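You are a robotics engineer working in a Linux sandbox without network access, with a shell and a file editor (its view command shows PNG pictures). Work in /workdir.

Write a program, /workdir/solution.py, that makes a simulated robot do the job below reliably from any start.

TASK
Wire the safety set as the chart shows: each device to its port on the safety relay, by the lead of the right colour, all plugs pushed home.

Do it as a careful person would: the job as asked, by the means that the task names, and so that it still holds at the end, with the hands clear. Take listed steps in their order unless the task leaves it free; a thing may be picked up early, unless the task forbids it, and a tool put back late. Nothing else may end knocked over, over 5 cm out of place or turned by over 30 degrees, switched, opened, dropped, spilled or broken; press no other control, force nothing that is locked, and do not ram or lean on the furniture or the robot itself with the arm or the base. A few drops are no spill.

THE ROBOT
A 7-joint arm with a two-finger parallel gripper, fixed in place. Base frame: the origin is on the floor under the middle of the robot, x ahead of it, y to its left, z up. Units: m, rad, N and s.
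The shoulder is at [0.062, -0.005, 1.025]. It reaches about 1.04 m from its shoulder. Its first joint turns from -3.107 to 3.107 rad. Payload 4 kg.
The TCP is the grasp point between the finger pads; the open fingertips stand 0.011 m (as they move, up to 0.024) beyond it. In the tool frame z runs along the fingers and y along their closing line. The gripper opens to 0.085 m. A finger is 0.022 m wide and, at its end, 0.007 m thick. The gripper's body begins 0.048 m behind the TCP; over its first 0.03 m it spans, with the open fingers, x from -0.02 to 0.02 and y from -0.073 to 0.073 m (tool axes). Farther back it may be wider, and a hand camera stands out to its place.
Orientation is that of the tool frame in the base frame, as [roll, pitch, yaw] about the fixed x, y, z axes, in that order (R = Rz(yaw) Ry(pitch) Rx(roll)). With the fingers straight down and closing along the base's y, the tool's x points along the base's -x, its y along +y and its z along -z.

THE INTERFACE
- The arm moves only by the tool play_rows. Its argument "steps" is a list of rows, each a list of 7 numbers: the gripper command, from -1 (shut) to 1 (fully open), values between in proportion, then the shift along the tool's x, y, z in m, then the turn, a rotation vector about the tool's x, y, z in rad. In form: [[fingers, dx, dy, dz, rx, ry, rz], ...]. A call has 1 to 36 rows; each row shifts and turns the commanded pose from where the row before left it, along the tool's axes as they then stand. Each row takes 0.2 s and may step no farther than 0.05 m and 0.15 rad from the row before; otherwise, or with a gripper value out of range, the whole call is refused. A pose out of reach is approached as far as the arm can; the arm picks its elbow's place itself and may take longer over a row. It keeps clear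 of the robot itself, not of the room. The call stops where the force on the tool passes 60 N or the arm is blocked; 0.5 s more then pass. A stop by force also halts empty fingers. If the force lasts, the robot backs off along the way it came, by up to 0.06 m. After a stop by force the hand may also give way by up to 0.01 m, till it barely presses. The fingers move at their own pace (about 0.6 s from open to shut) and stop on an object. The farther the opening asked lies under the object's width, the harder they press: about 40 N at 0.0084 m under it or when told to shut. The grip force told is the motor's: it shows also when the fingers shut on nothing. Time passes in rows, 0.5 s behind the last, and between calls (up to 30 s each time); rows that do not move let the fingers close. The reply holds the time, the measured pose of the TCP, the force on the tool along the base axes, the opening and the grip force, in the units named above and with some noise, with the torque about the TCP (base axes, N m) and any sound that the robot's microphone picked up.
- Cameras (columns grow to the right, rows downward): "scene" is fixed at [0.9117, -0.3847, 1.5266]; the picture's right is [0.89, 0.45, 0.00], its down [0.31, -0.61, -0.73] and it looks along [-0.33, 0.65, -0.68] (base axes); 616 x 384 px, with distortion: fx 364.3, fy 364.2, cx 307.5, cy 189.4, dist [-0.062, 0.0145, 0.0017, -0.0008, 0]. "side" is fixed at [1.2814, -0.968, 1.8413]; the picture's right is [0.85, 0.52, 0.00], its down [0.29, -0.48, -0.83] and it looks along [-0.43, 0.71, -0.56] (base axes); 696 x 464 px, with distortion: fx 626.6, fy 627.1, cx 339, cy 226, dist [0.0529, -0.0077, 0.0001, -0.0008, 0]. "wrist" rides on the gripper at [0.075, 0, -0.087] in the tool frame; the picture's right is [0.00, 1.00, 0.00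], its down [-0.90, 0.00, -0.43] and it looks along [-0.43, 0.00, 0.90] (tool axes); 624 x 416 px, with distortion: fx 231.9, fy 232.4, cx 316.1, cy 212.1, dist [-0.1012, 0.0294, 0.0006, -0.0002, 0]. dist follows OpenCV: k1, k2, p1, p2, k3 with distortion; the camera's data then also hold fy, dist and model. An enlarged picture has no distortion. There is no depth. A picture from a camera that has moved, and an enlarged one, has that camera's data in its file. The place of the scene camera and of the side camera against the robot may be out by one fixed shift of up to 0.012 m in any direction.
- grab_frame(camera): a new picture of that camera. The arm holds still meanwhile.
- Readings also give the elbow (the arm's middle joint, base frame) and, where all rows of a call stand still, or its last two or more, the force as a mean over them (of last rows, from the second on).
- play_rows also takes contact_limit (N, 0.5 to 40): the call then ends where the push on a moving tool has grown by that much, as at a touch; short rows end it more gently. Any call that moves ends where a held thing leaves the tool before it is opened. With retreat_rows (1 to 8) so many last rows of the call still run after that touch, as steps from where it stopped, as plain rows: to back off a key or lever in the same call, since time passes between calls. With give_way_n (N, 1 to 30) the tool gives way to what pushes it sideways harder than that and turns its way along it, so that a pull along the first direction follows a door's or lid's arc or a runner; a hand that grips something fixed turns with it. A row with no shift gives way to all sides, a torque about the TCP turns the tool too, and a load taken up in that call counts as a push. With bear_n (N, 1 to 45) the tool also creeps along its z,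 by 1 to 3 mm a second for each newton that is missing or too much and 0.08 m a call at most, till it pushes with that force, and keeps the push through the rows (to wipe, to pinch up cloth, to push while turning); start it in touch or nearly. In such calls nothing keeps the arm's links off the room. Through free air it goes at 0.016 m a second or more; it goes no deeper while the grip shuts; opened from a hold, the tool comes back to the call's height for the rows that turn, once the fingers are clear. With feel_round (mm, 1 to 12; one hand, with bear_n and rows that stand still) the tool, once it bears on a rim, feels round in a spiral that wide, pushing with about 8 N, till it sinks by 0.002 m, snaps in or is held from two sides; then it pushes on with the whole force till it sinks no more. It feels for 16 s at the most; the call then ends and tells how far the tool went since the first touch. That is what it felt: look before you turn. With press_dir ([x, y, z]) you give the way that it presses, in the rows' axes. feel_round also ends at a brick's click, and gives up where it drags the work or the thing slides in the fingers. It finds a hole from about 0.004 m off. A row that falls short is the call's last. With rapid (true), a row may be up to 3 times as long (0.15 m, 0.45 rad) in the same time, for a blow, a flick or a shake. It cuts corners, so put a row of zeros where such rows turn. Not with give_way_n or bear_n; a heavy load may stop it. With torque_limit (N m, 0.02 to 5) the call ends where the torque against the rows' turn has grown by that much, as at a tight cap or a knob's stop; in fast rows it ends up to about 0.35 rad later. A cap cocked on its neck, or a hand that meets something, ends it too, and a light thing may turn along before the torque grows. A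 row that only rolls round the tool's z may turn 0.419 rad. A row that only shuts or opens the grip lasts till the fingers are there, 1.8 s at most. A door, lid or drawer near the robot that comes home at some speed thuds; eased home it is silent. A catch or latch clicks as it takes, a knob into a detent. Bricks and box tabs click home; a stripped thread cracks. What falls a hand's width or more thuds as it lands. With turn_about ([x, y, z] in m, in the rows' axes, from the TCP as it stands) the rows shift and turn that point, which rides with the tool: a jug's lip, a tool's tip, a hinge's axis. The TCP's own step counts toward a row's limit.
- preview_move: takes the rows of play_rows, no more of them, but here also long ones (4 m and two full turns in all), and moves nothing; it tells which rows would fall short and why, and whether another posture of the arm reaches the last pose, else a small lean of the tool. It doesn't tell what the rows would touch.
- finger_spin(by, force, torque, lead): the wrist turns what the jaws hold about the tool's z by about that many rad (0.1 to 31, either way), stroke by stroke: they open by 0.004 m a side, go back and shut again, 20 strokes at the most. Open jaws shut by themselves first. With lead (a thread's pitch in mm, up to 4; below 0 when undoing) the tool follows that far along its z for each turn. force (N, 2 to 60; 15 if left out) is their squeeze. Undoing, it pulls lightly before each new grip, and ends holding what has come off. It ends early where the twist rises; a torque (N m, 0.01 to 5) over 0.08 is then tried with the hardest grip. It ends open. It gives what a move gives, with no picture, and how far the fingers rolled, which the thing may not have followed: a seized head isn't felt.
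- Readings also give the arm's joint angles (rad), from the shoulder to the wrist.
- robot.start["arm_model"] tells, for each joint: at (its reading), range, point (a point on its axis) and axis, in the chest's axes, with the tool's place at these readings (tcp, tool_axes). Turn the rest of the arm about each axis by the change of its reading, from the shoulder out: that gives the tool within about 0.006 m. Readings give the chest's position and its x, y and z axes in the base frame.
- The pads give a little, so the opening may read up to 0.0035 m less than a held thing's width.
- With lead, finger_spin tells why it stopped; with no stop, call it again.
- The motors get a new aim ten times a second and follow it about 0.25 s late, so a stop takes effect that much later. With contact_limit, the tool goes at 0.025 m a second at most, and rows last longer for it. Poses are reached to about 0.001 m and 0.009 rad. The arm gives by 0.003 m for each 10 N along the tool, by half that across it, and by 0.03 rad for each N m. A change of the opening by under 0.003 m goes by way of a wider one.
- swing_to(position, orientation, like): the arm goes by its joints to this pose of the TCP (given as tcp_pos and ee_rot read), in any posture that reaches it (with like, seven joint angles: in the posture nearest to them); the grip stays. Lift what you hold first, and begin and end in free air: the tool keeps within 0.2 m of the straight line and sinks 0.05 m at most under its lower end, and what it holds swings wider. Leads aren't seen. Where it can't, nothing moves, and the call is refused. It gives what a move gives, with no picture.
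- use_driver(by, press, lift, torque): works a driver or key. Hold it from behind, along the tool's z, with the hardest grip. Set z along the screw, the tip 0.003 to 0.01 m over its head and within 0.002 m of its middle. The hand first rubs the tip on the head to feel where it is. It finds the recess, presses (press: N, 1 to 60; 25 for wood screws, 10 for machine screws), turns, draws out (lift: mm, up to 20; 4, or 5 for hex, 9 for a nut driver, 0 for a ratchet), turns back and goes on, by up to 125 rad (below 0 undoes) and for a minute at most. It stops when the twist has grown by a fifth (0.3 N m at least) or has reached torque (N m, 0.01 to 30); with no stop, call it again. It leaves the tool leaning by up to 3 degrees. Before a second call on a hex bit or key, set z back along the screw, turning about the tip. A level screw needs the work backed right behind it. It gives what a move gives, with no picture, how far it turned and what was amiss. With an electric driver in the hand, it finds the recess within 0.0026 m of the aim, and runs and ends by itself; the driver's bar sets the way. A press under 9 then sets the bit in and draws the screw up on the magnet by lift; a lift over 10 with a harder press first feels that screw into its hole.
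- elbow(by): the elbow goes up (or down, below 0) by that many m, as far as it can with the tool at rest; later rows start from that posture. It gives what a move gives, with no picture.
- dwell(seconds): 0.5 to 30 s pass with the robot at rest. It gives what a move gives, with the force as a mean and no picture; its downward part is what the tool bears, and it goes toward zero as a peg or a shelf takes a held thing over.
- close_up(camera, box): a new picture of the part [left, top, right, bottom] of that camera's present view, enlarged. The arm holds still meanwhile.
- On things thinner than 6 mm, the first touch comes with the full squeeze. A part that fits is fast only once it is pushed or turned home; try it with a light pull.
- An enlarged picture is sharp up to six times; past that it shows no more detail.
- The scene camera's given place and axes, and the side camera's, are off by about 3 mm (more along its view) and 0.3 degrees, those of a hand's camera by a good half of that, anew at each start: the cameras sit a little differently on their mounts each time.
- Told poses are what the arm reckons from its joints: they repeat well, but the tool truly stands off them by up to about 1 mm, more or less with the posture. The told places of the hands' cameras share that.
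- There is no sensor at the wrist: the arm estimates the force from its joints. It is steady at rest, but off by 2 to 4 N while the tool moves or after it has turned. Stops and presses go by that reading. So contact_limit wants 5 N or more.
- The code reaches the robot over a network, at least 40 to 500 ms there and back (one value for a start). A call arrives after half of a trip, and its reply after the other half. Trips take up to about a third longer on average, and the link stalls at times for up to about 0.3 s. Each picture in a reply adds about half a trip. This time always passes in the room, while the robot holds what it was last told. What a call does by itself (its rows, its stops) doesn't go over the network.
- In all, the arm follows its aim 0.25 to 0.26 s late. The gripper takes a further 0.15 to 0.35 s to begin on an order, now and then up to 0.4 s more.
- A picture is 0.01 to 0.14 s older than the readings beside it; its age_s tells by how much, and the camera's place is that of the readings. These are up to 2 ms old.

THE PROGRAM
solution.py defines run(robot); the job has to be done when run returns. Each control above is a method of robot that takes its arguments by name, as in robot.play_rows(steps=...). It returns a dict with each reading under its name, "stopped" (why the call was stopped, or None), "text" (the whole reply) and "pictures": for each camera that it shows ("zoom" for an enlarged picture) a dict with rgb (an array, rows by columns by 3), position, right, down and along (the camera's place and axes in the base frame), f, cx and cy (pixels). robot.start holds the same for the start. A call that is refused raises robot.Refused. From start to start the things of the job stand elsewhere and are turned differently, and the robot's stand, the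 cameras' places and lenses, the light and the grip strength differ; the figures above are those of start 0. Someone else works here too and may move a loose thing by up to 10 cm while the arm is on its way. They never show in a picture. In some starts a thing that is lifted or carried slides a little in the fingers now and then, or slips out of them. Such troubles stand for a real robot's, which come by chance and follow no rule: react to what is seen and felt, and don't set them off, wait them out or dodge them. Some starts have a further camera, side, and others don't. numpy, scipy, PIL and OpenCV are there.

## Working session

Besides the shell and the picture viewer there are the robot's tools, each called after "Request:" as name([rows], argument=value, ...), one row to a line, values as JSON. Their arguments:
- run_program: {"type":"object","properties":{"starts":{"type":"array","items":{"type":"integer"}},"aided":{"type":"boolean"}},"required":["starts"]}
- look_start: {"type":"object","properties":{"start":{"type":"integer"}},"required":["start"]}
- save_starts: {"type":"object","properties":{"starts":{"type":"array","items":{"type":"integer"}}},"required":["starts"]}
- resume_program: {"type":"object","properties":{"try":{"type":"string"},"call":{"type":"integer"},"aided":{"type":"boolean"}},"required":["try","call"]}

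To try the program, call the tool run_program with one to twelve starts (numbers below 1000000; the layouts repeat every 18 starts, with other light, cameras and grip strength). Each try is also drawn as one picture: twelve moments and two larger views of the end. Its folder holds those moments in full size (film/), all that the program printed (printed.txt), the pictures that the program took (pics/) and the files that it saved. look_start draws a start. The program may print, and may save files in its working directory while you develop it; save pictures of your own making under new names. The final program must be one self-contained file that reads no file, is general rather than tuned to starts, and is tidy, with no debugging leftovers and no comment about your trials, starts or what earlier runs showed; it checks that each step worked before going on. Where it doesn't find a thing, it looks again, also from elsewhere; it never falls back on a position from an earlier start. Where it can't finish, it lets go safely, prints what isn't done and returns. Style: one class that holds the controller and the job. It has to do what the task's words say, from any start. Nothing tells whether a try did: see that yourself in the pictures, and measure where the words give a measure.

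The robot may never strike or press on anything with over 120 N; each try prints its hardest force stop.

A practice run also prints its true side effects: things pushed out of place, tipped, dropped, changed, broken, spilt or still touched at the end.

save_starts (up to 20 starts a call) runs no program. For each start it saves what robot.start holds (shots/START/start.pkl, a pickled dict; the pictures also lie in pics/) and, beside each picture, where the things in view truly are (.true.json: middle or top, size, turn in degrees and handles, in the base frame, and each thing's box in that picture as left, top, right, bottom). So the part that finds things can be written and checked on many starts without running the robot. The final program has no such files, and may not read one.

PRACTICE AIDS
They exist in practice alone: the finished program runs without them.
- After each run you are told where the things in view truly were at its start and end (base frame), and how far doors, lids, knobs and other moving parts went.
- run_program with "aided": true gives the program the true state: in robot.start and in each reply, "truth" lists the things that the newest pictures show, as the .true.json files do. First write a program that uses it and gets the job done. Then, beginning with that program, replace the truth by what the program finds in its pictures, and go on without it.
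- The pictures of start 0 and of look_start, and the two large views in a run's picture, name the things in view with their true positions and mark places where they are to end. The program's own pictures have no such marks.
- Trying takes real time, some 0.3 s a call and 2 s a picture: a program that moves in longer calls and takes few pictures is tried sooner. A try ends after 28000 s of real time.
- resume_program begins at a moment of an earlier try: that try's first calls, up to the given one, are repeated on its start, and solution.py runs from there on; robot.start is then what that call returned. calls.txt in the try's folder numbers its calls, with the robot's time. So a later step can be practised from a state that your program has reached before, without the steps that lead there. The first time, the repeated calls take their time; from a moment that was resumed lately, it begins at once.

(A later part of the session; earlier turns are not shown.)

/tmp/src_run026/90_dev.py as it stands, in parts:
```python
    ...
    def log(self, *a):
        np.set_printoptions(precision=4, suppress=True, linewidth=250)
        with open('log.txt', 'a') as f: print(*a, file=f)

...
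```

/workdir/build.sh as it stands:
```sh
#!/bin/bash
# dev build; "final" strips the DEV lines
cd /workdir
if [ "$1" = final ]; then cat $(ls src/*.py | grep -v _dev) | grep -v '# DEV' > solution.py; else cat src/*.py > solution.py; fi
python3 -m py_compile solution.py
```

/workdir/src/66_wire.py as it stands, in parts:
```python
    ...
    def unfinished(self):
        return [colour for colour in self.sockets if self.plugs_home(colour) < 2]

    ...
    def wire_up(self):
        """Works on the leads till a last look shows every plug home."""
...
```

```bash
cd /workdir && cat src/10_geom.py src/40_leads.py
```

```text
# ---------------------------------------------------------------- geometry

def turn_z(angle):
    return cv2.Rodrigues(angle * UP)[0]


def heading(yaw, pitch=0.0):
    """Unit vector with the given compass angle and rise."""
    return np.array([np.cos(yaw) * np.cos(pitch), np.sin(yaw) * np.cos(pitch), np.sin(pitch)])


def tool_axes(yaw, swing_x=0.0, swing_y=0.0):
    """Fingers down and hand camera looking towards yaw; then the fingertips swung along x and y by those angles."""
    return cv2.Rodrigues(np.array([swing_y, -swing_x, 0.0]))[0] @ turn_z(yaw) @ np.diag([-1.0, 1.0, -1.0])


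def wrap(angle):
    return (angle + np.pi) % (2 * np.pi) - np.pi


def box_corners(box):
    x0, x1, y0, y1, top = box
    return np.array([[x, y, z] for x in (x0, x1) for y in (y0, y1) for z in (0.0, top)])


def project(view, points):
    """Pixel places of points; NaN for those behind the camera or far outside its field."""
    q = (np.asarray(points) - view["eye"]) @ view["axes"].T
    depth = np.where(q[..., 2] > 1e-3, q[..., 2], np.nan)
    x, y = q[..., 0] / depth, q[..., 1] / depth
    if "dist" in view:
        k1, k2, p1, p2, k3 = view["dist"]
        r2 = np.where(x * x + y * y < 4.0, x * x + y * y, np.nan)
        k = 1 + r2 * (k1 + r2 * (k2 + r2 * k3))
        x, y = x * k + 2 * p1 * x * y + p2 * (r2 + 2 * x * x), y * k + p1 * (r2 + 2 * y * y) + 2 * p2 * x * y
    return np.stack([view["cx"] + view["f"] * x, view["cy"] + view.get("fy", view["f"]) * y], -1)


def rays(view, pixels):
    """Unit lines of sight through pixels."""
    pixels = np.asarray(pixels, float)
    xy = (pixels - [view["cx"], view["cy"]]) / [view["f"], view.get("fy", view["f"])]
    if "dist" in view:
        xy = cv2.undistortPoints(xy.reshape(-1, 1, 2), np.eye(3), np.array(view["dist"], float)).reshape(xy.shape)
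    lines = xy @ view["axes"][:2] + view["axes"][2]
    return lines / np.linalg.norm(lines, axis=-1, keepdims=True)


def on_plane(view, pixels, point, normal=UP):
    lines = rays(view, pixels)
    return view["eye"] + lines * ((np.asarray(point) - view["eye"]) @ normal / (lines @ normal))[..., None]


def sample(view, points, image=None):
    """The picture (or an image of its size) as it falls on a grid of points; zero outside it."""
    pixels = np.nan_to_num(project(view, points), nan=-9.0).astype(np.float32)
    return cv2.remap(view["rgb"] if image is None else image, pixels[..., 0], pixels[..., 1], cv2.INTER_LINEAR)


def grid(origin, down, right, rows, columns):
    """Points origin + i * down + j * right."""
    i, j = np.mgrid[:rows, :columns]
    return np.asarray(origin) + i[..., None] * np.asarray(down) + j[..., None] * np.asarray(right)


def disc(radius):
    return cv2.getStructuringElement(cv2.MORPH_ELLIPSE, (2 * int(radius) + 1,) * 2)


# ---------------------------------------------------------------- colours

def white_balance(rgb):
    """Channel gains that make the greyish part of a picture grey."""
    pixels = rgb.reshape(-1, 3)[::7].astype(np.float32)
    pixels = pixels[pixels.sum(1) > np.percentile(pixels.sum(1), 40)]
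    shares = pixels / pixels.mean(1, keepdims=True)
    greyish = np.ptp(shares, axis=1) < 0.3
    return 1 / np.median(shares[greyish] if greyish.sum() > 100 else shares, axis=0)


def colour_mask(rgb, colour, saturation=0.4):
    hue, sat, value = cv2.split(cv2.cvtColor(rgb, cv2.COLOR_RGB2HSV))
    low, high = HUES[colour]
    return (((hue - low) % 360 < (high - low) % 360) & (sat > saturation) & (value * sat > 0.05)).astype(np.uint8)


def tint(rgb, colour):
    """How strongly each pixel shows the colour."""
    hue, saturation, value = cv2.split(cv2.cvtColor(rgb, cv2.COLOR_RGB2HSV))
    low, high = HUES[colour]
    half = (high - low) % 360 / 2
    off_hue = np.abs((hue - low - half + 180) % 360 - 180)
    return saturation * value * np.clip((half + 6 - off_hue) / 6, 0, 1)


# ---------------------------------------------------------------- maps of the bench, a cell to the millimetre

def cells(points):
    return (np.asarray(points)[..., :2] - BENCH[::2]) * 1000


def blank_map():
    return np.zeros(np.round(cells(BENCH[1::2])).astype(int), np.uint8)


def bench_points(height):
    return grid([*BENCH[::2], height], [0.001, 0, 0], [0, 0.001, 0], *blank_map().shape)


def map_at(bench_map, points):
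    """The map's values at points; those off the bench get the value at its edge."""
    index = np.clip(np.round(cells(points)).astype(int), 0, np.subtract(bench_map.shape, 1))
    return bench_map[index[..., 0], index[..., 1]]


def overhang(points, margin):
    """How far the points come within a margin of the bench's edge, or go beyond it."""
    return max(0.0, margin + np.maximum(BENCH[::2] - points, points - BENCH[1::2]).max())


def fill(bench_map, points, value=1):
    """Marks the area that the points span."""
    cv2.fillConvexPoly(bench_map, cv2.convexHull(np.round(cells(points)[:, ::-1]).astype(np.int32)), value)


def around(place, yaw, along, across):
    """The points (x, y) at every pair of distances along and across a direction from a place."""
    along, across = (values.ravel() for values in np.meshgrid(along, across))
    cos, sin = np.cos(yaw)[..., None], np.sin(yaw)[..., None]
    return np.asarray(place)[..., None, :2] + np.stack([along * cos - across * sin, along * sin + across * cos], -1)


def lead_maps(view, solids):
    """Where on the bench the view shows each colour, leaving out what the solids cover."""
    picture = cv2.GaussianBlur(sample(view, bench_points(0.006)), (0, 0), 0.8)
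    hidden, eye = blank_map(), view["eye"]
    for corners in solids:
        fill(hidden, eye + (corners - eye) * ((eye[2] - 0.006) / np.maximum(eye[2] - corners[:, 2:], 0.02)))
    hidden = cv2.dilate(hidden, disc(5))
    hidden[[*range(6), *range(-6, 0)]] = hidden[:, [*range(6), *range(-6, 0)]] = 1
    maps = {}
    for colour in HUES:
        strength = tint(picture, colour)
        shown = colour_mask(picture, colour, 0.16) & (strength > 0.42 * cv2.dilate(strength, disc(4))) & (1 - hidden)
        _, labels, stats, _ = cv2.connectedComponentsWithStats(shown)
        maps[colour] = ((stats[labels, cv2.CC_STAT_AREA] > 60) & (labels > 0)).astype(np.uint8)
    return maps


# ---------------------------------------------------------------- plugs and cables

def find_plugs(lead_map):
    """Poses (x, y, z, yaw, pitch) of the plugs in a map: a thick body with a boot behind and bare metal ahead."""
    zones = ((1.0, np.linspace(-0.0115, 0.0115, 7), np.linspace(-0.006, 0.006, 5)),
             (0.5, np.linspace(-0.028, -0.016, 5), [-0.001, 0.001]),
             (-1.0, [0.0175, 0.0195, 0.022], np.linspace(-0.006, 0.006, 5)),
             (-0.3, [-0.022, -0.019], [-0.009, 0.009]),
             (-0.5, np.linspace(-0.012, 0.012, 5), [-0.011, -0.010, 0.010, 0.011]))
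    soft = cv2.GaussianBlur(lead_map.astype(np.float32), (0, 0), 1.0)
    labels, count = ndimage.label(cv2.distanceTransform(lead_map, cv2.DIST_L2, 5) > 5.2)
    found = []
    for middle in ndimage.center_of_mass(labels > 0, labels, range(1, count + 1)):
        x, y, yaw = *(np.divide(middle, 1000) + BENCH[::2]), 0.0
        for shift, turns in ((0.002, np.arange(-np.pi, np.pi, 0.2)), (0.0005, np.linspace(-0.15, 0.15, 11))):
            tries = np.stack(np.meshgrid(x + shift * np.arange(-3, 4), y + shift * np.arange(-3, 4), yaw + turns), -1).reshape(-1, 3)
            scores = sum(weight * map_at(soft, around(tries, tries[:, 2], along, across)).mean(1) for weight, along, across in zones)
            x, y, yaw = tries[np.argmax(scores)]
        found.append((scores.max(), np.array([x, y, PLUG_Z, yaw, 0.0])))
    plugs = []
    for score, plug in sorted(found, key=lambda option: -option[0]):
        apart = [np.abs((plug - better)[:3] @ turn_z(better[3])) for better in plugs]
        if score > 0.95 and all(along > 0.032 or across > 0.011 for along, across, _ in apart):
            plugs.append(plug)
    return plugs[:2]


def find_cable(lead_map):
    """Poses (x, y, z, yaw, pitch) along the single, fairly straight stretches of cable in a map."""
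    depth = cv2.distanceTransform(lead_map, cv2.DIST_L2, 5)
    marked = np.argwhere(lead_map)
    stretches = []
    for cell in np.argwhere((depth >= cv2.dilate(depth, disc(1))) & (depth > 1.3) & (depth < 4.5)):
        if all(np.linalg.norm(cells(stretch) - cell) > 7 for stretch in stretches):
            near = marked[np.linalg.norm(marked - cell, axis=1) < 14]
            spreads, directions = np.linalg.eigh(np.cov(near.T))
            if spreads[0] < 7 and spreads[1] > 45:
                stretches.append(np.array([*(near.mean(0) / 1000 + BENCH[::2]), CABLE_RADIUS, np.arctan2(*directions[::-1, 1]), 0.0]))
    return stretches


def follow_cable(lead_map, place, yaw):
    """The trail of a cable from the boot of a plug that faces yaw, as steps."""
    soft = cv2.GaussianBlur(lead_map.astype(np.float32), (0, 0), 2.0)
    turns, trail, first_yaw = np.linspace(-0.7, 0.7, 15), [], yaw
    for length in np.arange(-BOOT_END, LEAD_LENGTH + BOOT_END, 0.005):
        trail.append(Step(length, place, yaw, abs(yaw - first_yaw)))
        scores = map_at(soft, around(place, yaw + turns, [-0.005, -0.008, -0.012], [0.0])).mean(1) - 0.15 * np.abs(turns)
        if scores.max() < 0.12:
            break
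        yaw += turns[scores.argmax()]
        place = place - 0.005 * heading(yaw)[:2]
    return trail


def to_other_plug(trail):
    return [Step(LEAD_LENGTH - length, place, yaw + np.pi, abs(yaw - trail[-1].yaw)) for length, place, yaw, _ in trail]


def loose_trail(lead_map, plugs):
    """The trails of a loose lead's halves to their plugs, followed from those that are seen."""
    trails = [follow_cable(lead_map, plug[:2] + BOOT_END * heading(plug[3])[:2], plug[3]) for plug in plugs]
    return [step for trail in trails for step in trail + to_other_plug(trail) if step.length <= LEAD_LENGTH / 2]


def tethered_trail(lead_map, y):
    """The trail of a lead to its free plug, followed from the socket at y; empty if it runs over the bench's edge."""
    points = np.argwhere(lead_map) / 1000 + BENCH[::2]
    trail = follow_cable(lead_map, points[np.linalg.norm(points - [BOOT_END - NUT_END, y], axis=1).argmin()], 0.0)
    return to_other_plug(trail) if trail[-1].place[0] > BENCH[0] + 0.018 else []


def plug_edges(pose, eye):
    """Lines on a plug that show as edges from the eye: seven round its coloured part, then two across the metal."""
    axis = heading(*pose[3:])
    sight = eye - pose[:3]
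    near = sight - (sight @ axis) * axis
    near /= np.linalg.norm(near)
    rim = 135 if (sight + BODY_END * axis) @ axis < 0 else 45
    tip = 0 if (sight - PIN_END * axis) @ axis < 0 else 180
    body, nut, pin = PLUG_RADIUS, NUT_RADIUS - 0.0001, PIN_RADIUS
    right = [((0.011, body, 87), (-0.011, body, 87)), ((-BODY_END, body, 90), (-BODY_END, body, rim)),
             ((-0.018, BOOT_RADII[0], 88), (-0.023, BOOT_RADII[1], 88))]
    ends = (right + [np.multiply(line[::-1], [1, 1, -1]) for line in right]
            + [((at, radius, turn - 55), (at, radius, turn + 55)) for at, radius, turn in ((BODY_END, body, 0), (NUT_END, nut, 0), (PIN_END, pin, tip))])
    along, radius, angle = np.array([np.linspace(*line, 9) for line in ends]).transpose(2, 0, 1)[..., None]
    return pose[:3] + along * axis + radius * (np.cos(np.radians(angle)) * near + np.sin(np.radians(angle)) * np.cross(axis, near))


def fit_plug(view, colour, guess, spread, held=False):
    """The plug pose near the guess whose edges match the picture, and the share of them that do."""
    scale = view["f"] / ((guess[:3] - view["eye"]) @ view["axes"][2])
    coloured, bright = (cv2.GaussianBlur(image, (0, 0), max(0.7, 0.00015 * scale)) for image in (tint(view["rgb"], colour), view["rgb"].max(2)))
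    pose = np.array(guess, float)
    for reach in (0.004, 0.0025, 0.0015, 0.0008):
        # Fingers hide the sides of a held plug; its faint tip is only sought once the rest is placed.
        lines = [1, 2, 4, 5, 6, 7] + [0, 3] * (not held) + [8] * (reach < 0.002)
        pixels = project(view, plug_edges(pose, view["eye"])[lines])
        normals = np.gradient(pixels, axis=1)[..., ::-1] * [1, -1]
        normals /= np.linalg.norm(normals, axis=-1, keepdims=True)
        offsets = np.linspace(-reach, reach, 81)
        places = (pixels[..., None, :] + normals[..., None, :] * offsets[:, None] * scale).astype(np.float32)
        slopes = [np.gradient(cv2.remap(coloured if line < 7 else bright, at, None, cv2.INTER_LINEAR, borderMode=cv2.BORDER_REPLICATE), axis=1)
                  for line, at in zip(lines, np.nan_to_num(places))]
        strength = np.array([-slope if line < 7 else np.abs(slope) for line, slope in zip(lines, slopes)])
        strength = ndimage.gaussian_filter1d(strength, 1.0, axis=1) * np.exp(-0.5 * (offsets / reach) ** 2)
        found = pixels + normals * offsets[strength.argmax(2)][..., None] * scale
        clear = strength.max(2) / (offsets[1] - offsets[0]) > 15

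        def misses(p):
            gaps = np.sum((project(view, plug_edges(p, view["eye"])[lines]) - found) * normals, -1)
            return np.nan_to_num(gaps / scale / 0.0003) * clear

        pose = least_squares(lambda p: np.append(np.arcsinh(misses(p)), 2 * np.arcsinh((p - guess) / spread / 2)), pose, x_scale=spread).x
    global DBG; DBG = found, clear, misses(pose)  # DEV
    return pose, np.mean(clear & (np.abs(misses(pose)) < 1.5))


def plug_standout(view, colour, y):
    """How far the plug of that colour stands out of the socket at y, by its body's front edge; infinite if it isn't there."""
    outs, lag = np.arange(-0.002, 0.030, 0.00025), 3
    edge = plug_edges(np.array([-NUT_END, y, SOCKET_Z, 0.0, 0.0]), view["eye"])[6]
    profiles = sample(view, edge[:, None] - outs[:, None] * heading(0.0), cv2.GaussianBlur(tint(view["rgb"], colour), (0, 0), 1.0))
    level = np.percentile(profiles[:, outs > 0.012], 60)
    rises = np.sort(profiles[:, 2 * lag:] - profiles[:, :-2 * lag], axis=0)[-4]
    edges = outs[lag:-lag][(rises > 0.15 * level) & (rises >= ndimage.maximum_filter1d(rises, 9))]
    return edges[0] if level > 0.08 and len(edges) and edges[0] < 0.011 else np.inf


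# ---------------------------------------------------------------- room for the hand

def height_map(solids, margin):
    """How high things stand on each cell of the bench, with a margin round them; the bench's rim counts as a wall."""
    heights = blank_map().astype(np.float32)
    for corners in sorted(solids, key=lambda corners: corners[:, 2].max()):
        fill(heights, corners, corners[:, 2].max() + margin)
    heights[-1] = heights[:, -1] = 1.0
    return cv2.dilate(heights, disc(1000 * margin))


def hand_points(opening):
    """Points all through the hand, in the tool frame."""
    parts = []
    for x0, x1, half, widens, z0, z1 in HAND_BOXES:
        half += widens * opening / 2
        spans = [np.linspace(low, high, int((high - low) / 0.012) + 2) for low, high in ((x0, x1), (-half, half), (z0, z1))]
        parts.append(np.stack(np.meshgrid(*spans), -1).reshape(-1, 3))
    return np.concatenate(parts)


def clutter_map(lead_maps):
    """Where anything of the leads lies, the bare metal of their plugs included."""
    clutter = blank_map()
    for lead_map in lead_maps:
        clutter |= lead_map
        for plug in find_plugs(lead_map):
            fill(clutter, around(plug, plug[3], [0, NUT_END], [-NUT_RADIUS, NUT_RADIUS]))
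            fill(clutter, around(plug, plug[3], [0, PIN_END], [-PIN_RADIUS, PIN_RADIUS]))
    return clutter


def bare_width(own, others, part):
    """How wide the bench is bare across a plug or a stretch of cable, where the fingers would stand."""
    across = np.arange(0.0, 0.04, 0.001)
    along = np.linspace(-1, 1, 14) * (PAD_HALF_WIDTH + 0.002)
    own, others = (sum(map_at(clutter, around(part, part[3], along, side * across)).reshape(len(across), -1).sum(1) for side in (-1, 1))
                   for clutter in (own, others))
    return 2 * np.append(across[others + own * (across > OWN_WIDTH / 2) > 1], across[-1])[0]


def middle_of(lead_map):
    return np.argwhere(lead_map).mean(0) / 1000 + BENCH[::2]


def moved(lead_map, shift):
    return ndimage.shift(lead_map, 1000 * shift, order=0) if np.any(shift) else lead_map


def shift_between(before, after):
    """The small shift (x, y) that best lays one map over another."""
    overlap = cv2.matchTemplate(np.pad(after, 35), before, cv2.TM_CCORR)
    return (np.array(np.unravel_index(overlap.argmax(), overlap.shape)) - 35) / 1000


def nearness_map(lead_maps):
    """For each cell of the bench, 1 on any of the leads, falling to 0 at 5 cm from them."""
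    bare = 1 - np.maximum.reduce([blank_map(), *lead_maps])
    return np.clip(1 - cv2.distanceTransform(bare, cv2.DIST_L2, 5) / 50, 0, 1)


# ---------------------------------------------------------------- grips and their costs

def curl_at(part, middle):
    """To which side of a part its lead curls back by itself, from -1 (right) to 1 (left), by where the lead's middle is."""
    return np.clip((middle - part[:2]) @ heading(part[3] + np.pi / 2)[:2] / 0.025, -1, 1)


def plug_grips(plugs, own, others):
    """Grips on the plugs, with their costs: best upright and roomy."""
    for plug in plugs:
        width, curl = bare_width(own, others, plug), curl_at(plug, middle_of(own))
        for tilt, roll in product(PLUG_TILTS, PLUG_ROLLS):
            opening = min(PLUG_OPENING if abs(roll) < 0.15 else SOCKET_OPENING, width - 2 * FINGER_THICKNESS - 0.002)
            if opening > LEAST_PLUG_OPENING:
                yield 0.8 * tilt + 1.5 * abs(roll) - 5 * min(width, 0.06), Grip(plug, opening, tilt, roll, curl=curl)


def shallow_grips(plugs):
    """Grips on plugs that lie among cables, with the fingertips passing over those."""
    for plug, tilt in product(plugs, PLUG_TILTS[:2]):
        yield 0.6 + tilt, Grip(plug, SOCKET_OPENING + 0.002, tilt, floor=2 * CABLE_RADIUS + 0.0005)


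def cable_holds(trail, own, others, widest):
    """Ways to set the fingers on a lead's cable: (cost, part, opening, the trail's step there or None)."""
    for stretch, skew in product(find_cable(own), CABLE_SKEWS):
        width = bare_width(own, others, stretch + [0, 0, 0, skew, 0])
        steps = sorted((step for step in trail if np.linalg.norm(step.place - stretch[:2]) < 0.005), key=lambda step: step.length)
        clear = steps and steps[-1].length < steps[0].length + 0.04
        openings = {min(most, width - 2 * FINGER_THICKNESS - 0.004) for most in (widest, CABLE_OPENING)}
        for opening, turn in product(openings, (0.0, np.pi)):
            if opening > 0.014 + 0.02 * abs(skew):
                cost = abs(skew) + 10 * (widest - opening) - 5 * min(width, 0.06)
                yield cost, stretch + [0, 0, 0, turn + skew, 0], opening, steps[0] if clear else None


def leads_to_socket(part, y):
    """Whether a stretch of cable heads for the plug in the socket at y from close by."""
    along, across, _ = ([BOOT_END - NUT_END, y, 0.0] - part[:3]) @ turn_z(part[3])
    return 0 < along < 0.12 and abs(across) < 0.03


def reeling_grips(holds, middle):
    """Grips on the cable from which to reel a plug in, with their costs: best just behind it, with no bend between."""
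    for (cost, part, opening, step), tilt in product(holds, PLUG_TILTS):
        if step and 0.04 < step.length < LONGEST_TAIL and np.cos(step.yaw - part[3]) > 0 and opening > LEAST_PLUG_OPENING:
            cost += 0.25 + 0.8 * tilt + 2 * abs(step.length - 0.06) + max(0.0, step.bend - 0.5)
            yield cost, Grip(part, opening, tilt, tail=step.length, curl=curl_at(part, middle))


def carrying_grips(holds, middle):
    """Grips on the cable by which to carry the lead elsewhere, with their costs: best at its middle."""
    for (cost, part, opening, step), tilt in product(holds, CABLE_TILTS):
        length = step.length if step else LEAD_LENGTH / 2
        lie = np.arctan2(*(middle - part[:2])[::-1]) - part[3]
        cost += 0.6 * abs(tilt) + 6 * abs(length - LEAD_LENGTH / 2) + 0.3 * (step is None) * (1 - abs(np.sin(lie)))
        yield cost, Grip(part, opening, tilt, tail=-length, lie=lie)
```

```bash
cd /workdir && cat > e_9.py <<'E'
def experiment(w):
    w.wire_up()
    w.log('END', w.reading["t"], w.unfinished())
E
sed -n 395,420p runs/028_start116/calls.txt | cut -c1-150; python3 mkexp.py 28 116 410 e_9.py; W=160 ./L 28 116 | tail -40
```

```text
395 931.5 s play_rows
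396 935.2 s play_rows
397 939.0 s play_rows
398 939.5 s close_up
399 944.1 s play_rows
400 944.6 s close_up
401 949.9 s play_rows
402 951.7 s play_rows
403 952.1 s close_up
404 953.9 s play_rows
405 955.2 s play_rows
406 958.6 s play_rows
407 961.2 s play_rows
408 963.4 s play_rows
409 963.9 s close_up
410 964.6 s grab_frame
411 967.2 s play_rows
412 969.5 s play_rows
413 970.0 s grab_frame
414 972.0 s dwell
415 972.5 s grab_frame
416 974.5 s play_rows
417 975.0 s grab_frame
418 977.1 s dwell
419 977.6 s grab_frame
420 979.3 s grab_frame
resume at 964.6
107 orange: pick(-0.08,0.19,1.6 c0.1) #28 first(-0.1 -0.21 1.0 0.0) h2. push-0.8
187 orange: pick(-0.10,0.10,1.1 c-1.0) #38 second(0.0) h1.1 push-0.8
247 red: pick(0.07,0.28,4.6 t0.2 cable-0.192 lie-5.3) park([-0.1 0.11] 1.57 1.46)
327 red: pick(-0.11,0.21,2.9 c0.7) #58 first(-0.1 -0.142 1.0 0.0) h1.7 push-0.3
420 red: pick(-0.10,-0.14,2.1 c-1.0) #68 second(0.072) h13.5 push-0.7
495 blue: pick(0.19,0.40,-0.1 t0.2 c1.0) #78 first(-0.1 -0.036 1.0 0.0) h-1. push-1.2
562 blue: NOGRIP pull(-0.036) !!586  heard: pop first(-0.1 -0.036 1.0 0.45) h-1.7 push-1.0
628 blue: NOGRIP pull(-0.036) !!652  heard: pop first(-0.1 -0.036 1.0 0.9) h0.6 push-1.1
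698 blue: NOGRIP pull(-0.036) !!721  heard: pop first(-0.1 -0.036 1.0 1.35) h0. push-0.9
763 green: pick(0.12,-0.48,-0.1 t0.4 c-1.0) #107 first(-0.1 -0.072 -1.0 0.0) h-0.6 push-0.4 slide#112yellow:[0.0067,0.0015]
832 yellow: NOGRIP
841 green: NOGRIP pull(-0.072) !!863  heard: pop first(-0.1 -0.072 -1.0 0.45) h0.2 push-1.1
906 green: pick(-0.10,-0.23,5.7 cable0.084 c1.0) ~3.1 ~2.7 ~15.3 h12.5 ~15.0 h-0.3 second(-0.278) h-0.5 push-0.9
969 yellow: NOGRIP
980 yellow: NOGRIP
993 blue: NOGRIP pull(-0.036) !!1016  heard: pop first(-0.1 -0.036 1.0 1.8) h0.7 push-0.8
1058 blue: pick(-0.09,0.24,1.2 c-0.5) #152 second(0.142) h2.5 push-1.1
1112 yellow: NOGRIP
1125 yellow: NOGRIP
1138 yellow: NOGRIP
1150 yellow: NOGRIP
1162 yellow: NOGRIP
1175 yellow: NOGRIP
1187 yellow: NOGRIP
1198 yellow: NOGRIP
1211 yellow: NOGRIP
1223 yellow: NOGRIP
1236 yellow: NOGRIP
1248 yellow: NOGRIP
1260 yellow: NOGRIP
1271 yellow: NOGRIP
1284 yellow: NOGRIP
1296 yellow: NOGRIP
1308 yellow: NOGRIP
1320 yellow: NOGRIP
1333 yellow: NOGRIP
1345 yellow: NOGRIP
1357 yellow: NOGRIP
1371 yellow: NOGRIP
1383 yellow: NOGRIP END 1397.0 ['yellow'] {'orange': (0), 'red': (1), 'blue': (4), 'green': np.i
```

Request:
resume_program(try="028_start116", call=410)

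```text
start 116: the program ran to its end; ended at 1422 s after 206 calls; force stops 0; side effects: none; picture: runs/029_start116/film.png
truly, at the start (base frame, m): yellow lead middle [0.801, 0.065, 0.743]; yellow plug middle [0.795, 0.178, 0.748], turned -12.0 degrees; yellow plug middle [0.849, 0.167, 0.748], turned -12.0 degrees; blue lead middle [0.199, 0.694, 0.743]; blue plug middle [0.265, 0.786, 0.748], turned -50.0 degrees; blue plug middle [0.301, 0.743, 0.748], turned -50.0 degrees; red lead middle [0.363, 0.568, 0.747]; red plug middle [0.399, 0.605, 0.748], turned -8.0 degrees; red plug middle [0.454, 0.597, 0.748], turned -8.0 degrees; orange lead middle [0.398, 0.266, 0.743]; orange plug middle [0.258, 0.403, 0.748], turned -139.0 degrees; orange plug middle [0.54, 0.131, 0.748], turned 51.0 degrees; green lead middle [0.805, -0.013, 0.745]; green plug middle [0.875, 0.076, 0.748], turned -53.0 degrees; green plug middle [0.91, 0.032, 0.748], turned -52.0 degrees; wiring chart middle [0.697, 0.471, 0.873], turned -52.0 degrees
truly, at the end (base frame, m): yellow lead middle [0.282, 0.332, 0.759]; yellow plug middle [0.288, 0.465, 0.778], turned -45.0 degrees; yellow plug middle [0.413, 0.341, 0.778], turned -45.0 degrees; blue lead middle [0.331, 0.283, 0.759]; blue plug middle [0.338, 0.416, 0.778], turned -45.0 degrees; blue plug middle [0.464, 0.29, 0.778], turned -45.0 degrees; red lead middle [0.451, 0.265, 0.774]; red plug middle [0.539, 0.215, 0.778], turned -45.0 degrees; red plug middle [0.387, 0.366, 0.777], turned 132.0 degrees; orange lead middle [0.45, 0.174, 0.756]; orange plug middle [0.587, 0.167, 0.778], turned 134.0 degrees; orange plug middle [0.438, 0.315, 0.777], turned 136.0 degrees; green lead middle [0.494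, 0.127, 0.759]; green plug middle [0.489, 0.264, 0.778], turned -45.0 degrees; green plug middle [0.635, 0.119, 0.778], turned -45.0 degrees; wiring chart middle [0.697, 0.471, 0.873], turned -52.0 degrees
```

```bash
cd /workdir; W=220 ./L 29 116 | tail -40; grep -n -A14 "^pick" runs/029_start116/log.txt | cut -c1-230 | head -60
```

```text
988 green: pick(-0.03,-0.28,-0.0 c1.0) #8 fit0.59 TOUCH missed 0.0286
1017 green: pick(-0.03,-0.28,-0.0 c1.0) #13 fit0.52 TOUCH missed 0.0286
1046 yellow: pick(0.31,-0.37,6.2 t0.7 cable-0.192 lie-5.1) park([-0.1 0.14] 1.57 1.51)
1102 yellow: pick(-0.11,0.31,1.7 c1.0) #23 first(-0.1 0.036 1.0 0.0) h1.9 push-1.2
1166 yellow: pick(-0.10,0.29,1.3 c-0.5) #28 second(0.212) h2.3 push-0.9
1208 blue: NOGRIP pull(-0.036) !!1228  heard: pop first(-0.13 -0.036 1.0 1.89) h0.6 push-0.6
1268 blue: pick(-0.12,0.24,1.4 c-0.4) #37 second(0.142) h1.8 push-0.9
1311 green: pick(-0.03,-0.29,-0.0 c1.0) not there 42 [-0.0282 -0.274 0.0078 -0.0016 0. ]
1326 green: pick(-0.03,-0.28,-0.1 t0.1 c1.0) not there 45 None
1340 green: pick(-0.08,-0.28,5.8 cable0.059 c1.0) !!1365  heard: pop ~6.8 ~15.0 h9.2 ~15.0 h6.3 second(-0.278) h5.8 push-1.0 OUT#54 red 0.072 1.7 END 1420.6 []
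11:pick 997.8 green [-0.0262 -0.2845  0.0078 -0.0016] 0.028 0.0 0.0 0.0 0.0 1.0 3.142
12-  . 7 1001.5 [-0.0264 -0.2839  0.3098] err [-0.1  0.5 -0.2] ang [-0.003 -0.004  0.004] F [1.1 2.5 0.4] gap 0.0286 J [-0.1  0.8 -1.   0.8 -2.5 -1.7  0.3]
13-  . 7 1004.1 [-0.0257 -0.285   0.0651] err [ 0.5 -0.5  0.3] ang [-0.003 -0.    -0.001] F [0.2 2.2 2. ] gap 0.0286 J [-0.2  1.1 -0.9  1.3 -2.3 -1.2  0.1]
14-  fit 8 [-0.0049 -0.2768 -0.0156 -0.2985  0.9968] 0.59
15-  . 8 1007.1 [-0.0157 -0.2781  0.0473] err [-10.4  -1.5   4.5] ang [-0.287  0.     0.001] F [-24.8   7.9  17. ] gap 0.0289 J [-0.2  1.1 -0.8  1.3 -2.4 -1.1 -0.2]
16-  . 8 1008.9 [-0.0165 -0.2797  0.0428] err [-11.1  -3.   18. ] ang [-0.284  0.     0.005] F [-2.7  0.1  2.3] gap 0.0286 J [-0.2  1.1 -0.8  1.3 -2.4 -1.1 -0.2] stopped in row 4: the force on the tool changed by as much as was as
17-  missed 0.0286
18-  . 8 1010.6 [-0.0165 -0.2797  0.0429] err [0.  0.  0.1] ang [-0.285 -0.003  0.003] F [-2.8  0.2  2.3] gap 0.0286 J [-0.2  1.1 -0.8  1.3 -2.4 -1.1 -0.2]
19-  . 8 1012.2 [-0.0151 -0.2793  0.0922] err [ 1.3  0.4 -0.7] ang [-0.285 -0.001  0.002] F [ 0.1  0.1 -0.9] gap 0.0286 J [-0.2  1.  -0.8  1.2 -2.4 -1.2 -0.2]
20-  . 8 1015.2 [-0.016  -0.28    0.3092] err [-0.9 -0.6 -0.8] ang [-0.285 -0.001  0.004] F [ 1.1 -0.8 -1.9] gap 0.0286 J [-0.1  0.8 -0.9  0.8 -2.5 -1.7 -0. ]
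21-  . 8 1017.5 [ 0.1748 -0.2852  0.3103] err [-0.  -0.1  0.3] ang [-0.451  0.36  -0.174] F [ 1.  0. -2.] gap 0.0286 J [ 0.2  1.  -0.8  0.5 -2.4 -1.4 -0.2]
22-watch 10 1020.1 [ 0.32 -0.35] ['yellow'] 
23-STEP 1020.1 green 
24-  . 10 1023.9 [-0.0779 -0.2805  0.3108] err [0.1 0.3 0.8] ang [-0.652 -0.001 -0.004] F [ 1.6 -1.4 -1.7] gap 0.0286 J [-0.3  0.7 -0.9  1.  -2.6 -1.6 -0.4]
25-watch 12 1026.5 [-0.09 -0.27] ['green'] 
--
27:pick 1026.5 green [-0.0264 -0.2814  0.0078 -0.0016] 0.028 0.0 0.0 0.0 0.0 1.0 3.142
28-  . 12 1030.9 [-0.027  -0.2805  0.3111] err [-0.6  0.9  1.1] ang [ 0.003 -0.002  0.004] F [ 0.4 -2.  -0.6] gap 0.0286 J [-0.1  0.8 -1.   0.8 -2.5 -1.7  0.3]
29-  . 12 1033.5 [-0.0264 -0.2821  0.0633] err [ 0.  -0.7 -1.5] ang [0.001 0.002 0.001] F [-0.2 -1.2 -1.2] gap 0.0286 J [-0.2  1.1 -0.9  1.3 -2.3 -1.2  0.1]
30-  fit 13 [-0.011  -0.2784 -0.0079 -0.307   1.1979] 0.52
31-  . 13 1036.5 [-0.0167 -0.2793  0.0454] err [-5.2 -1.1  2.6] ang [-0.308 -0.005  0.001] F [-11.2   0.1   3.2] gap 0.0279 J [-0.2  1.1 -0.8  1.3 -2.4 -1.1 -0.2]
32-  . 13 1038.1 [-0.0167 -0.2793  0.0432] err [-5.2 -1.1 18.4] ang [-0.305 -0.002  0.004] F [-1.7  1.3  0.7] gap 0.0286 J [-0.2  1.1 -0.8  1.3 -2.4 -1.1 -0.2] stopped in row 3: the force on the tool changed by as much as was aske
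33-  missed 0.0286
34-  . 13 1039.9 [-0.0166 -0.2794  0.0433] err [ 0.1 -0.1  0.1] ang [-0.305 -0.004  0.003] F [-2.4  1.8  0.7] gap 0.0286 J [-0.2  1.1 -0.8  1.3 -2.4 -1.1 -0.2]
35-  . 13 1041.5 [-0.0166 -0.2798  0.0934] err [ 0.  -0.4  0.1] ang [-0.305 -0.     0.002] F [0.8 0.5 0.3] gap 0.0286 J [-0.2  1.  -0.8  1.2 -2.4 -1.2 -0.2]
36-  . 13 1044.4 [-0.0145 -0.2797  0.3086] err [ 2.1  0.1 -1.4] ang [-0.306 -0.003  0.003] F [-0.1 -0.1  0.9] gap 0.0286 J [-0.1  0.8 -0.9  0.8 -2.5 -1.7 -0. ]
37-  . 13 1046.7 [ 0.1738 -0.2842  0.3102] err [-0.3 -0.2  0.2] ang [-0.45   0.357 -0.171] F [ 1.1 -0.6  0.3] gap 0.0286 J [ 0.2  1.  -0.8  0.5 -2.4 -1.4 -0.2]
38-watch 15 1049.2 [ 0.32 -0.35] ['yellow'] 
39-STEP 1049.2 yellow 
40-  . 15 1051.8 [ 0.1604 -0.2669  0.3102] err [-0.4 -0.4  0.2] ang [-0.436  0.333 -0.157] F [0.9 0.6 1.5] gap 0.0286 J [ 0.1  0.9 -0.9  0.6 -2.4 -1.4 -0.2]
41-watch 17 1054.4 [ 0.29 -0.33] ['yellow'] 
--
43:pick 1054.4 yellow [ 0.3053 -0.373   0.0021  6.1995] 0.028 0.7 0.0 0.0 -0.192 0.0 -5.13
44-  . 17 1059.4 [ 0.2855 -0.3702  0.3112] err [-0.1  1.1  1.2] ang [-0.091  0.801 -0.12 ] F [0.6 0.1 0.3] gap 0.0286 J [ 0.1  1.2 -1.1  0.3 -2.4 -1.   0.4]
45-  . 17 1061.5 [ 0.2855 -0.3702  0.3111] err None ang [-0.089  0.801 -0.12 ] F [0.8 0.4 0.4] gap 0.0286 J [ 0.1  1.2 -1.1  0.3 -2.4 -1.   0.4]
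46-  elbow 1.09 1.09
47-  . 17 1064.1 [ 0.2857 -0.3709  0.0651] err [ 0.2  0.4 -0.4] ang [-0.074  0.7   -0.051] F [1.1 0.1 0.4] gap 0.0286 J [ 0.   1.5 -1.1  0.4 -2.3 -0.8  0.4]
48-  . 18 1066.6 [ 0.2849 -0.3738  0.0438] err [-0.5 -0.4  0.3] ang [-0.091  0.691 -0.06 ] F [1.3 0.8 0.7] gap 0.0286 J [ 0.   1.5 -1.1  0.4 -2.3 -0.8  0.4]
49-  . 18 1069.3 [ 0.2858 -0.3731  0.0253] err [ 0.4  0.2 -0.2] ang [-0.083  0.7   -0.059] F [ 0.4 -1.7  2. ] gap 0.0286 J [ 0.   1.5 -1.1  0.4 -2.3 -0.7  0.4]
50-  . 18 1071.5 [ 0.2862 -0.3724  0.0255] err [0.4 0.7 0.2] ang [-0.081  0.703 -0.058] F [ 1.2 -0.4  4.3] gap 0.0027 J [ 0.   1.5 -1.1  0.4 -2.3 -0.7  0.4]
51-  . 18 1078.5 [-0.0997 -0.4011  0.4497] err [ 0.3 -1.1 -0.3] ang [-0.085  0.702 -0.062] F [0.1 0.1 0.4] gap 0.0027 J [-0.9  0.7 -1.5  1.1 -2.7 -1.2  0.5]
52-park 1078.5 yellow [-0.1   0.14] 1.57 1.51
53-  . 18 1087.5 [-0.1025  0.349   0.2056] err [-2.5  1.   1.8] ang [ 0.422 -0.001  0.003] F [-1.3 -1.5 -0.6] gap 0.0027 J [ 0.9  0.8 -1.1  1.4 -2.4 -1.3 -0.8]
54-  . 18 1092.5 [-0.0999  0.1403  0.0498] err [ 0.1  0.3 -0.2] ang [ 0.422 -0.001  0.003] F [-1.8 -0.4  0.2] gap 0.0027 J [ 0.4  0.9 -1.   1.9 -2.2 -0.9 -0.7]
55-  . 18 1094.5 [-0.1004  0.1403  0.0304] err [-0.6 -0.   0.4] ang [ 0.423 -0.001  0.003] F [ 0.1 -1.3  0.7] gap 0.0027 J [ 0.4  0.9 -0.9  1.9 -2.1 -0.8 -0.7]
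56-  . 18 1096.6 [-0.1002  0.1402  0.0305] err [ 0.2 -0.1  0.1] ang [ 0.413 -0.001  0.003] F [-0.1 -1.5 -0.3] gap 0.0275 J [ 0.4  0.9 -0.9  1.9 -2.1 -0.8 -0.7]
57-  . 18 1098.4 [-0.1004  0.1404  0.081 ] err [-0.1  0.1  0.5] ang [ 0.414 -0.    -0.004] F [ 0.1 -0.8  0.1] gap 0.0275 J [ 0.4  0.8 -1.   1.9 -2.3 -0.9 -0.6]
--
65:pick 1110.5 yellow [-0.1132  0.3083  0.0078  1.6584] 0.028 0.0 0.0 0.0 0.0 1.0 3.142
66-  . 22 1115.9 [-0.1123  0.3084  0.3095] err [ 0.8  0.  -0.5] ang [ 1.655 -0.003 -0.002] F [-0.6 -0.8 -0.4] gap 0.0275 J [ 0.7  0.8 -1.4  1.3 -2.4 -1.7  0.4]
67-  . 22 1118.4 [-0.1131  0.3086  0.0648] err [ 0.   0.2 -0. ] ang [1.655 0.    0.003] F [-0.1 -2.3  0.4] gap 0.0275 J [ 0.7  1.1 -1.2  1.7 -2.  -1.2  0.2]
68-  fit 23 [-0.1114  0.3068  0.0081  1.657   0.0189] 1.0
69-  . 23 1121.0 [-0.1108  0.3061  0.043 ] err [ 0.5 -0.2  0.2] ang [1.655 0.    0.003] F [-0.9 -0.8  1. ] gap 0.0275 J [ 0.7  1.1 -1.2  1.7 -2.  -1.2  0.2]
70-  . 23 1123.0 [-0.1116  0.3066  0.0244] err [-0.2  0.3 -0.4] ang [ 1.662 -0.002  0.002] F [ 0.5 -1.2  0.1] gap 0.0275 J [ 0.7  1.1 -1.2  1.7 -2.  -1.1  0.2]
71-  . 23 1125.2 [-0.1115  0.3065  0.0245] err [ 0.1 -0.1  0.1] ang [ 1.662 -0.002  0.002] F [ 0.6 -1.3  0.1] gap 0.015 J [ 0.7  1.1 -1.2  1.7 -2.  -1.1  0.2]
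72-  . 23 1129.8 [-0.1126  0.3091  0.4503] err [-1.1  2.5  0.3] ang [1.657 0.035 0.017] F [-0.5  0.5 -1.2] gap 0.0143 J [ 0.9  0.7 -1.4  0.9 -2.4 -2.   0.6]
73-first 1129.8 yellow -0.1 0.036 1.0 0.0
74-  . 23 1137.9 [-0.1029  0.4129  0.4498] err [ -2.9 -23.1  57.8] ang [-0.968  0.087  0.082] F [ 2.1  0.6 -3. ] gap 0.015 J [ 1.3  0.6 -0.8  0.7 -2.6 -1.9 -1.9]
75-  . 23 1141.7 [-0.1004  0.4366  0.3915] err None ang [-1.5    0.011  0.018] F [ 3.9  0.5 -2.8] gap 0.015 J [ 1.3  0.7 -0.7  0.6 -2.7 -1.9 -2.5]
76-  . 23 1149.9 [-0.0729  0.046   0.1212] err [-12.9  10.   26.2] ang [-0.535 -0.002  0.001] F [ 2.   1.3 -1. ] gap 0.0143 J [ 0.2  0.7 -0.9  1.8 -2.5 -1.  -1.1]
```

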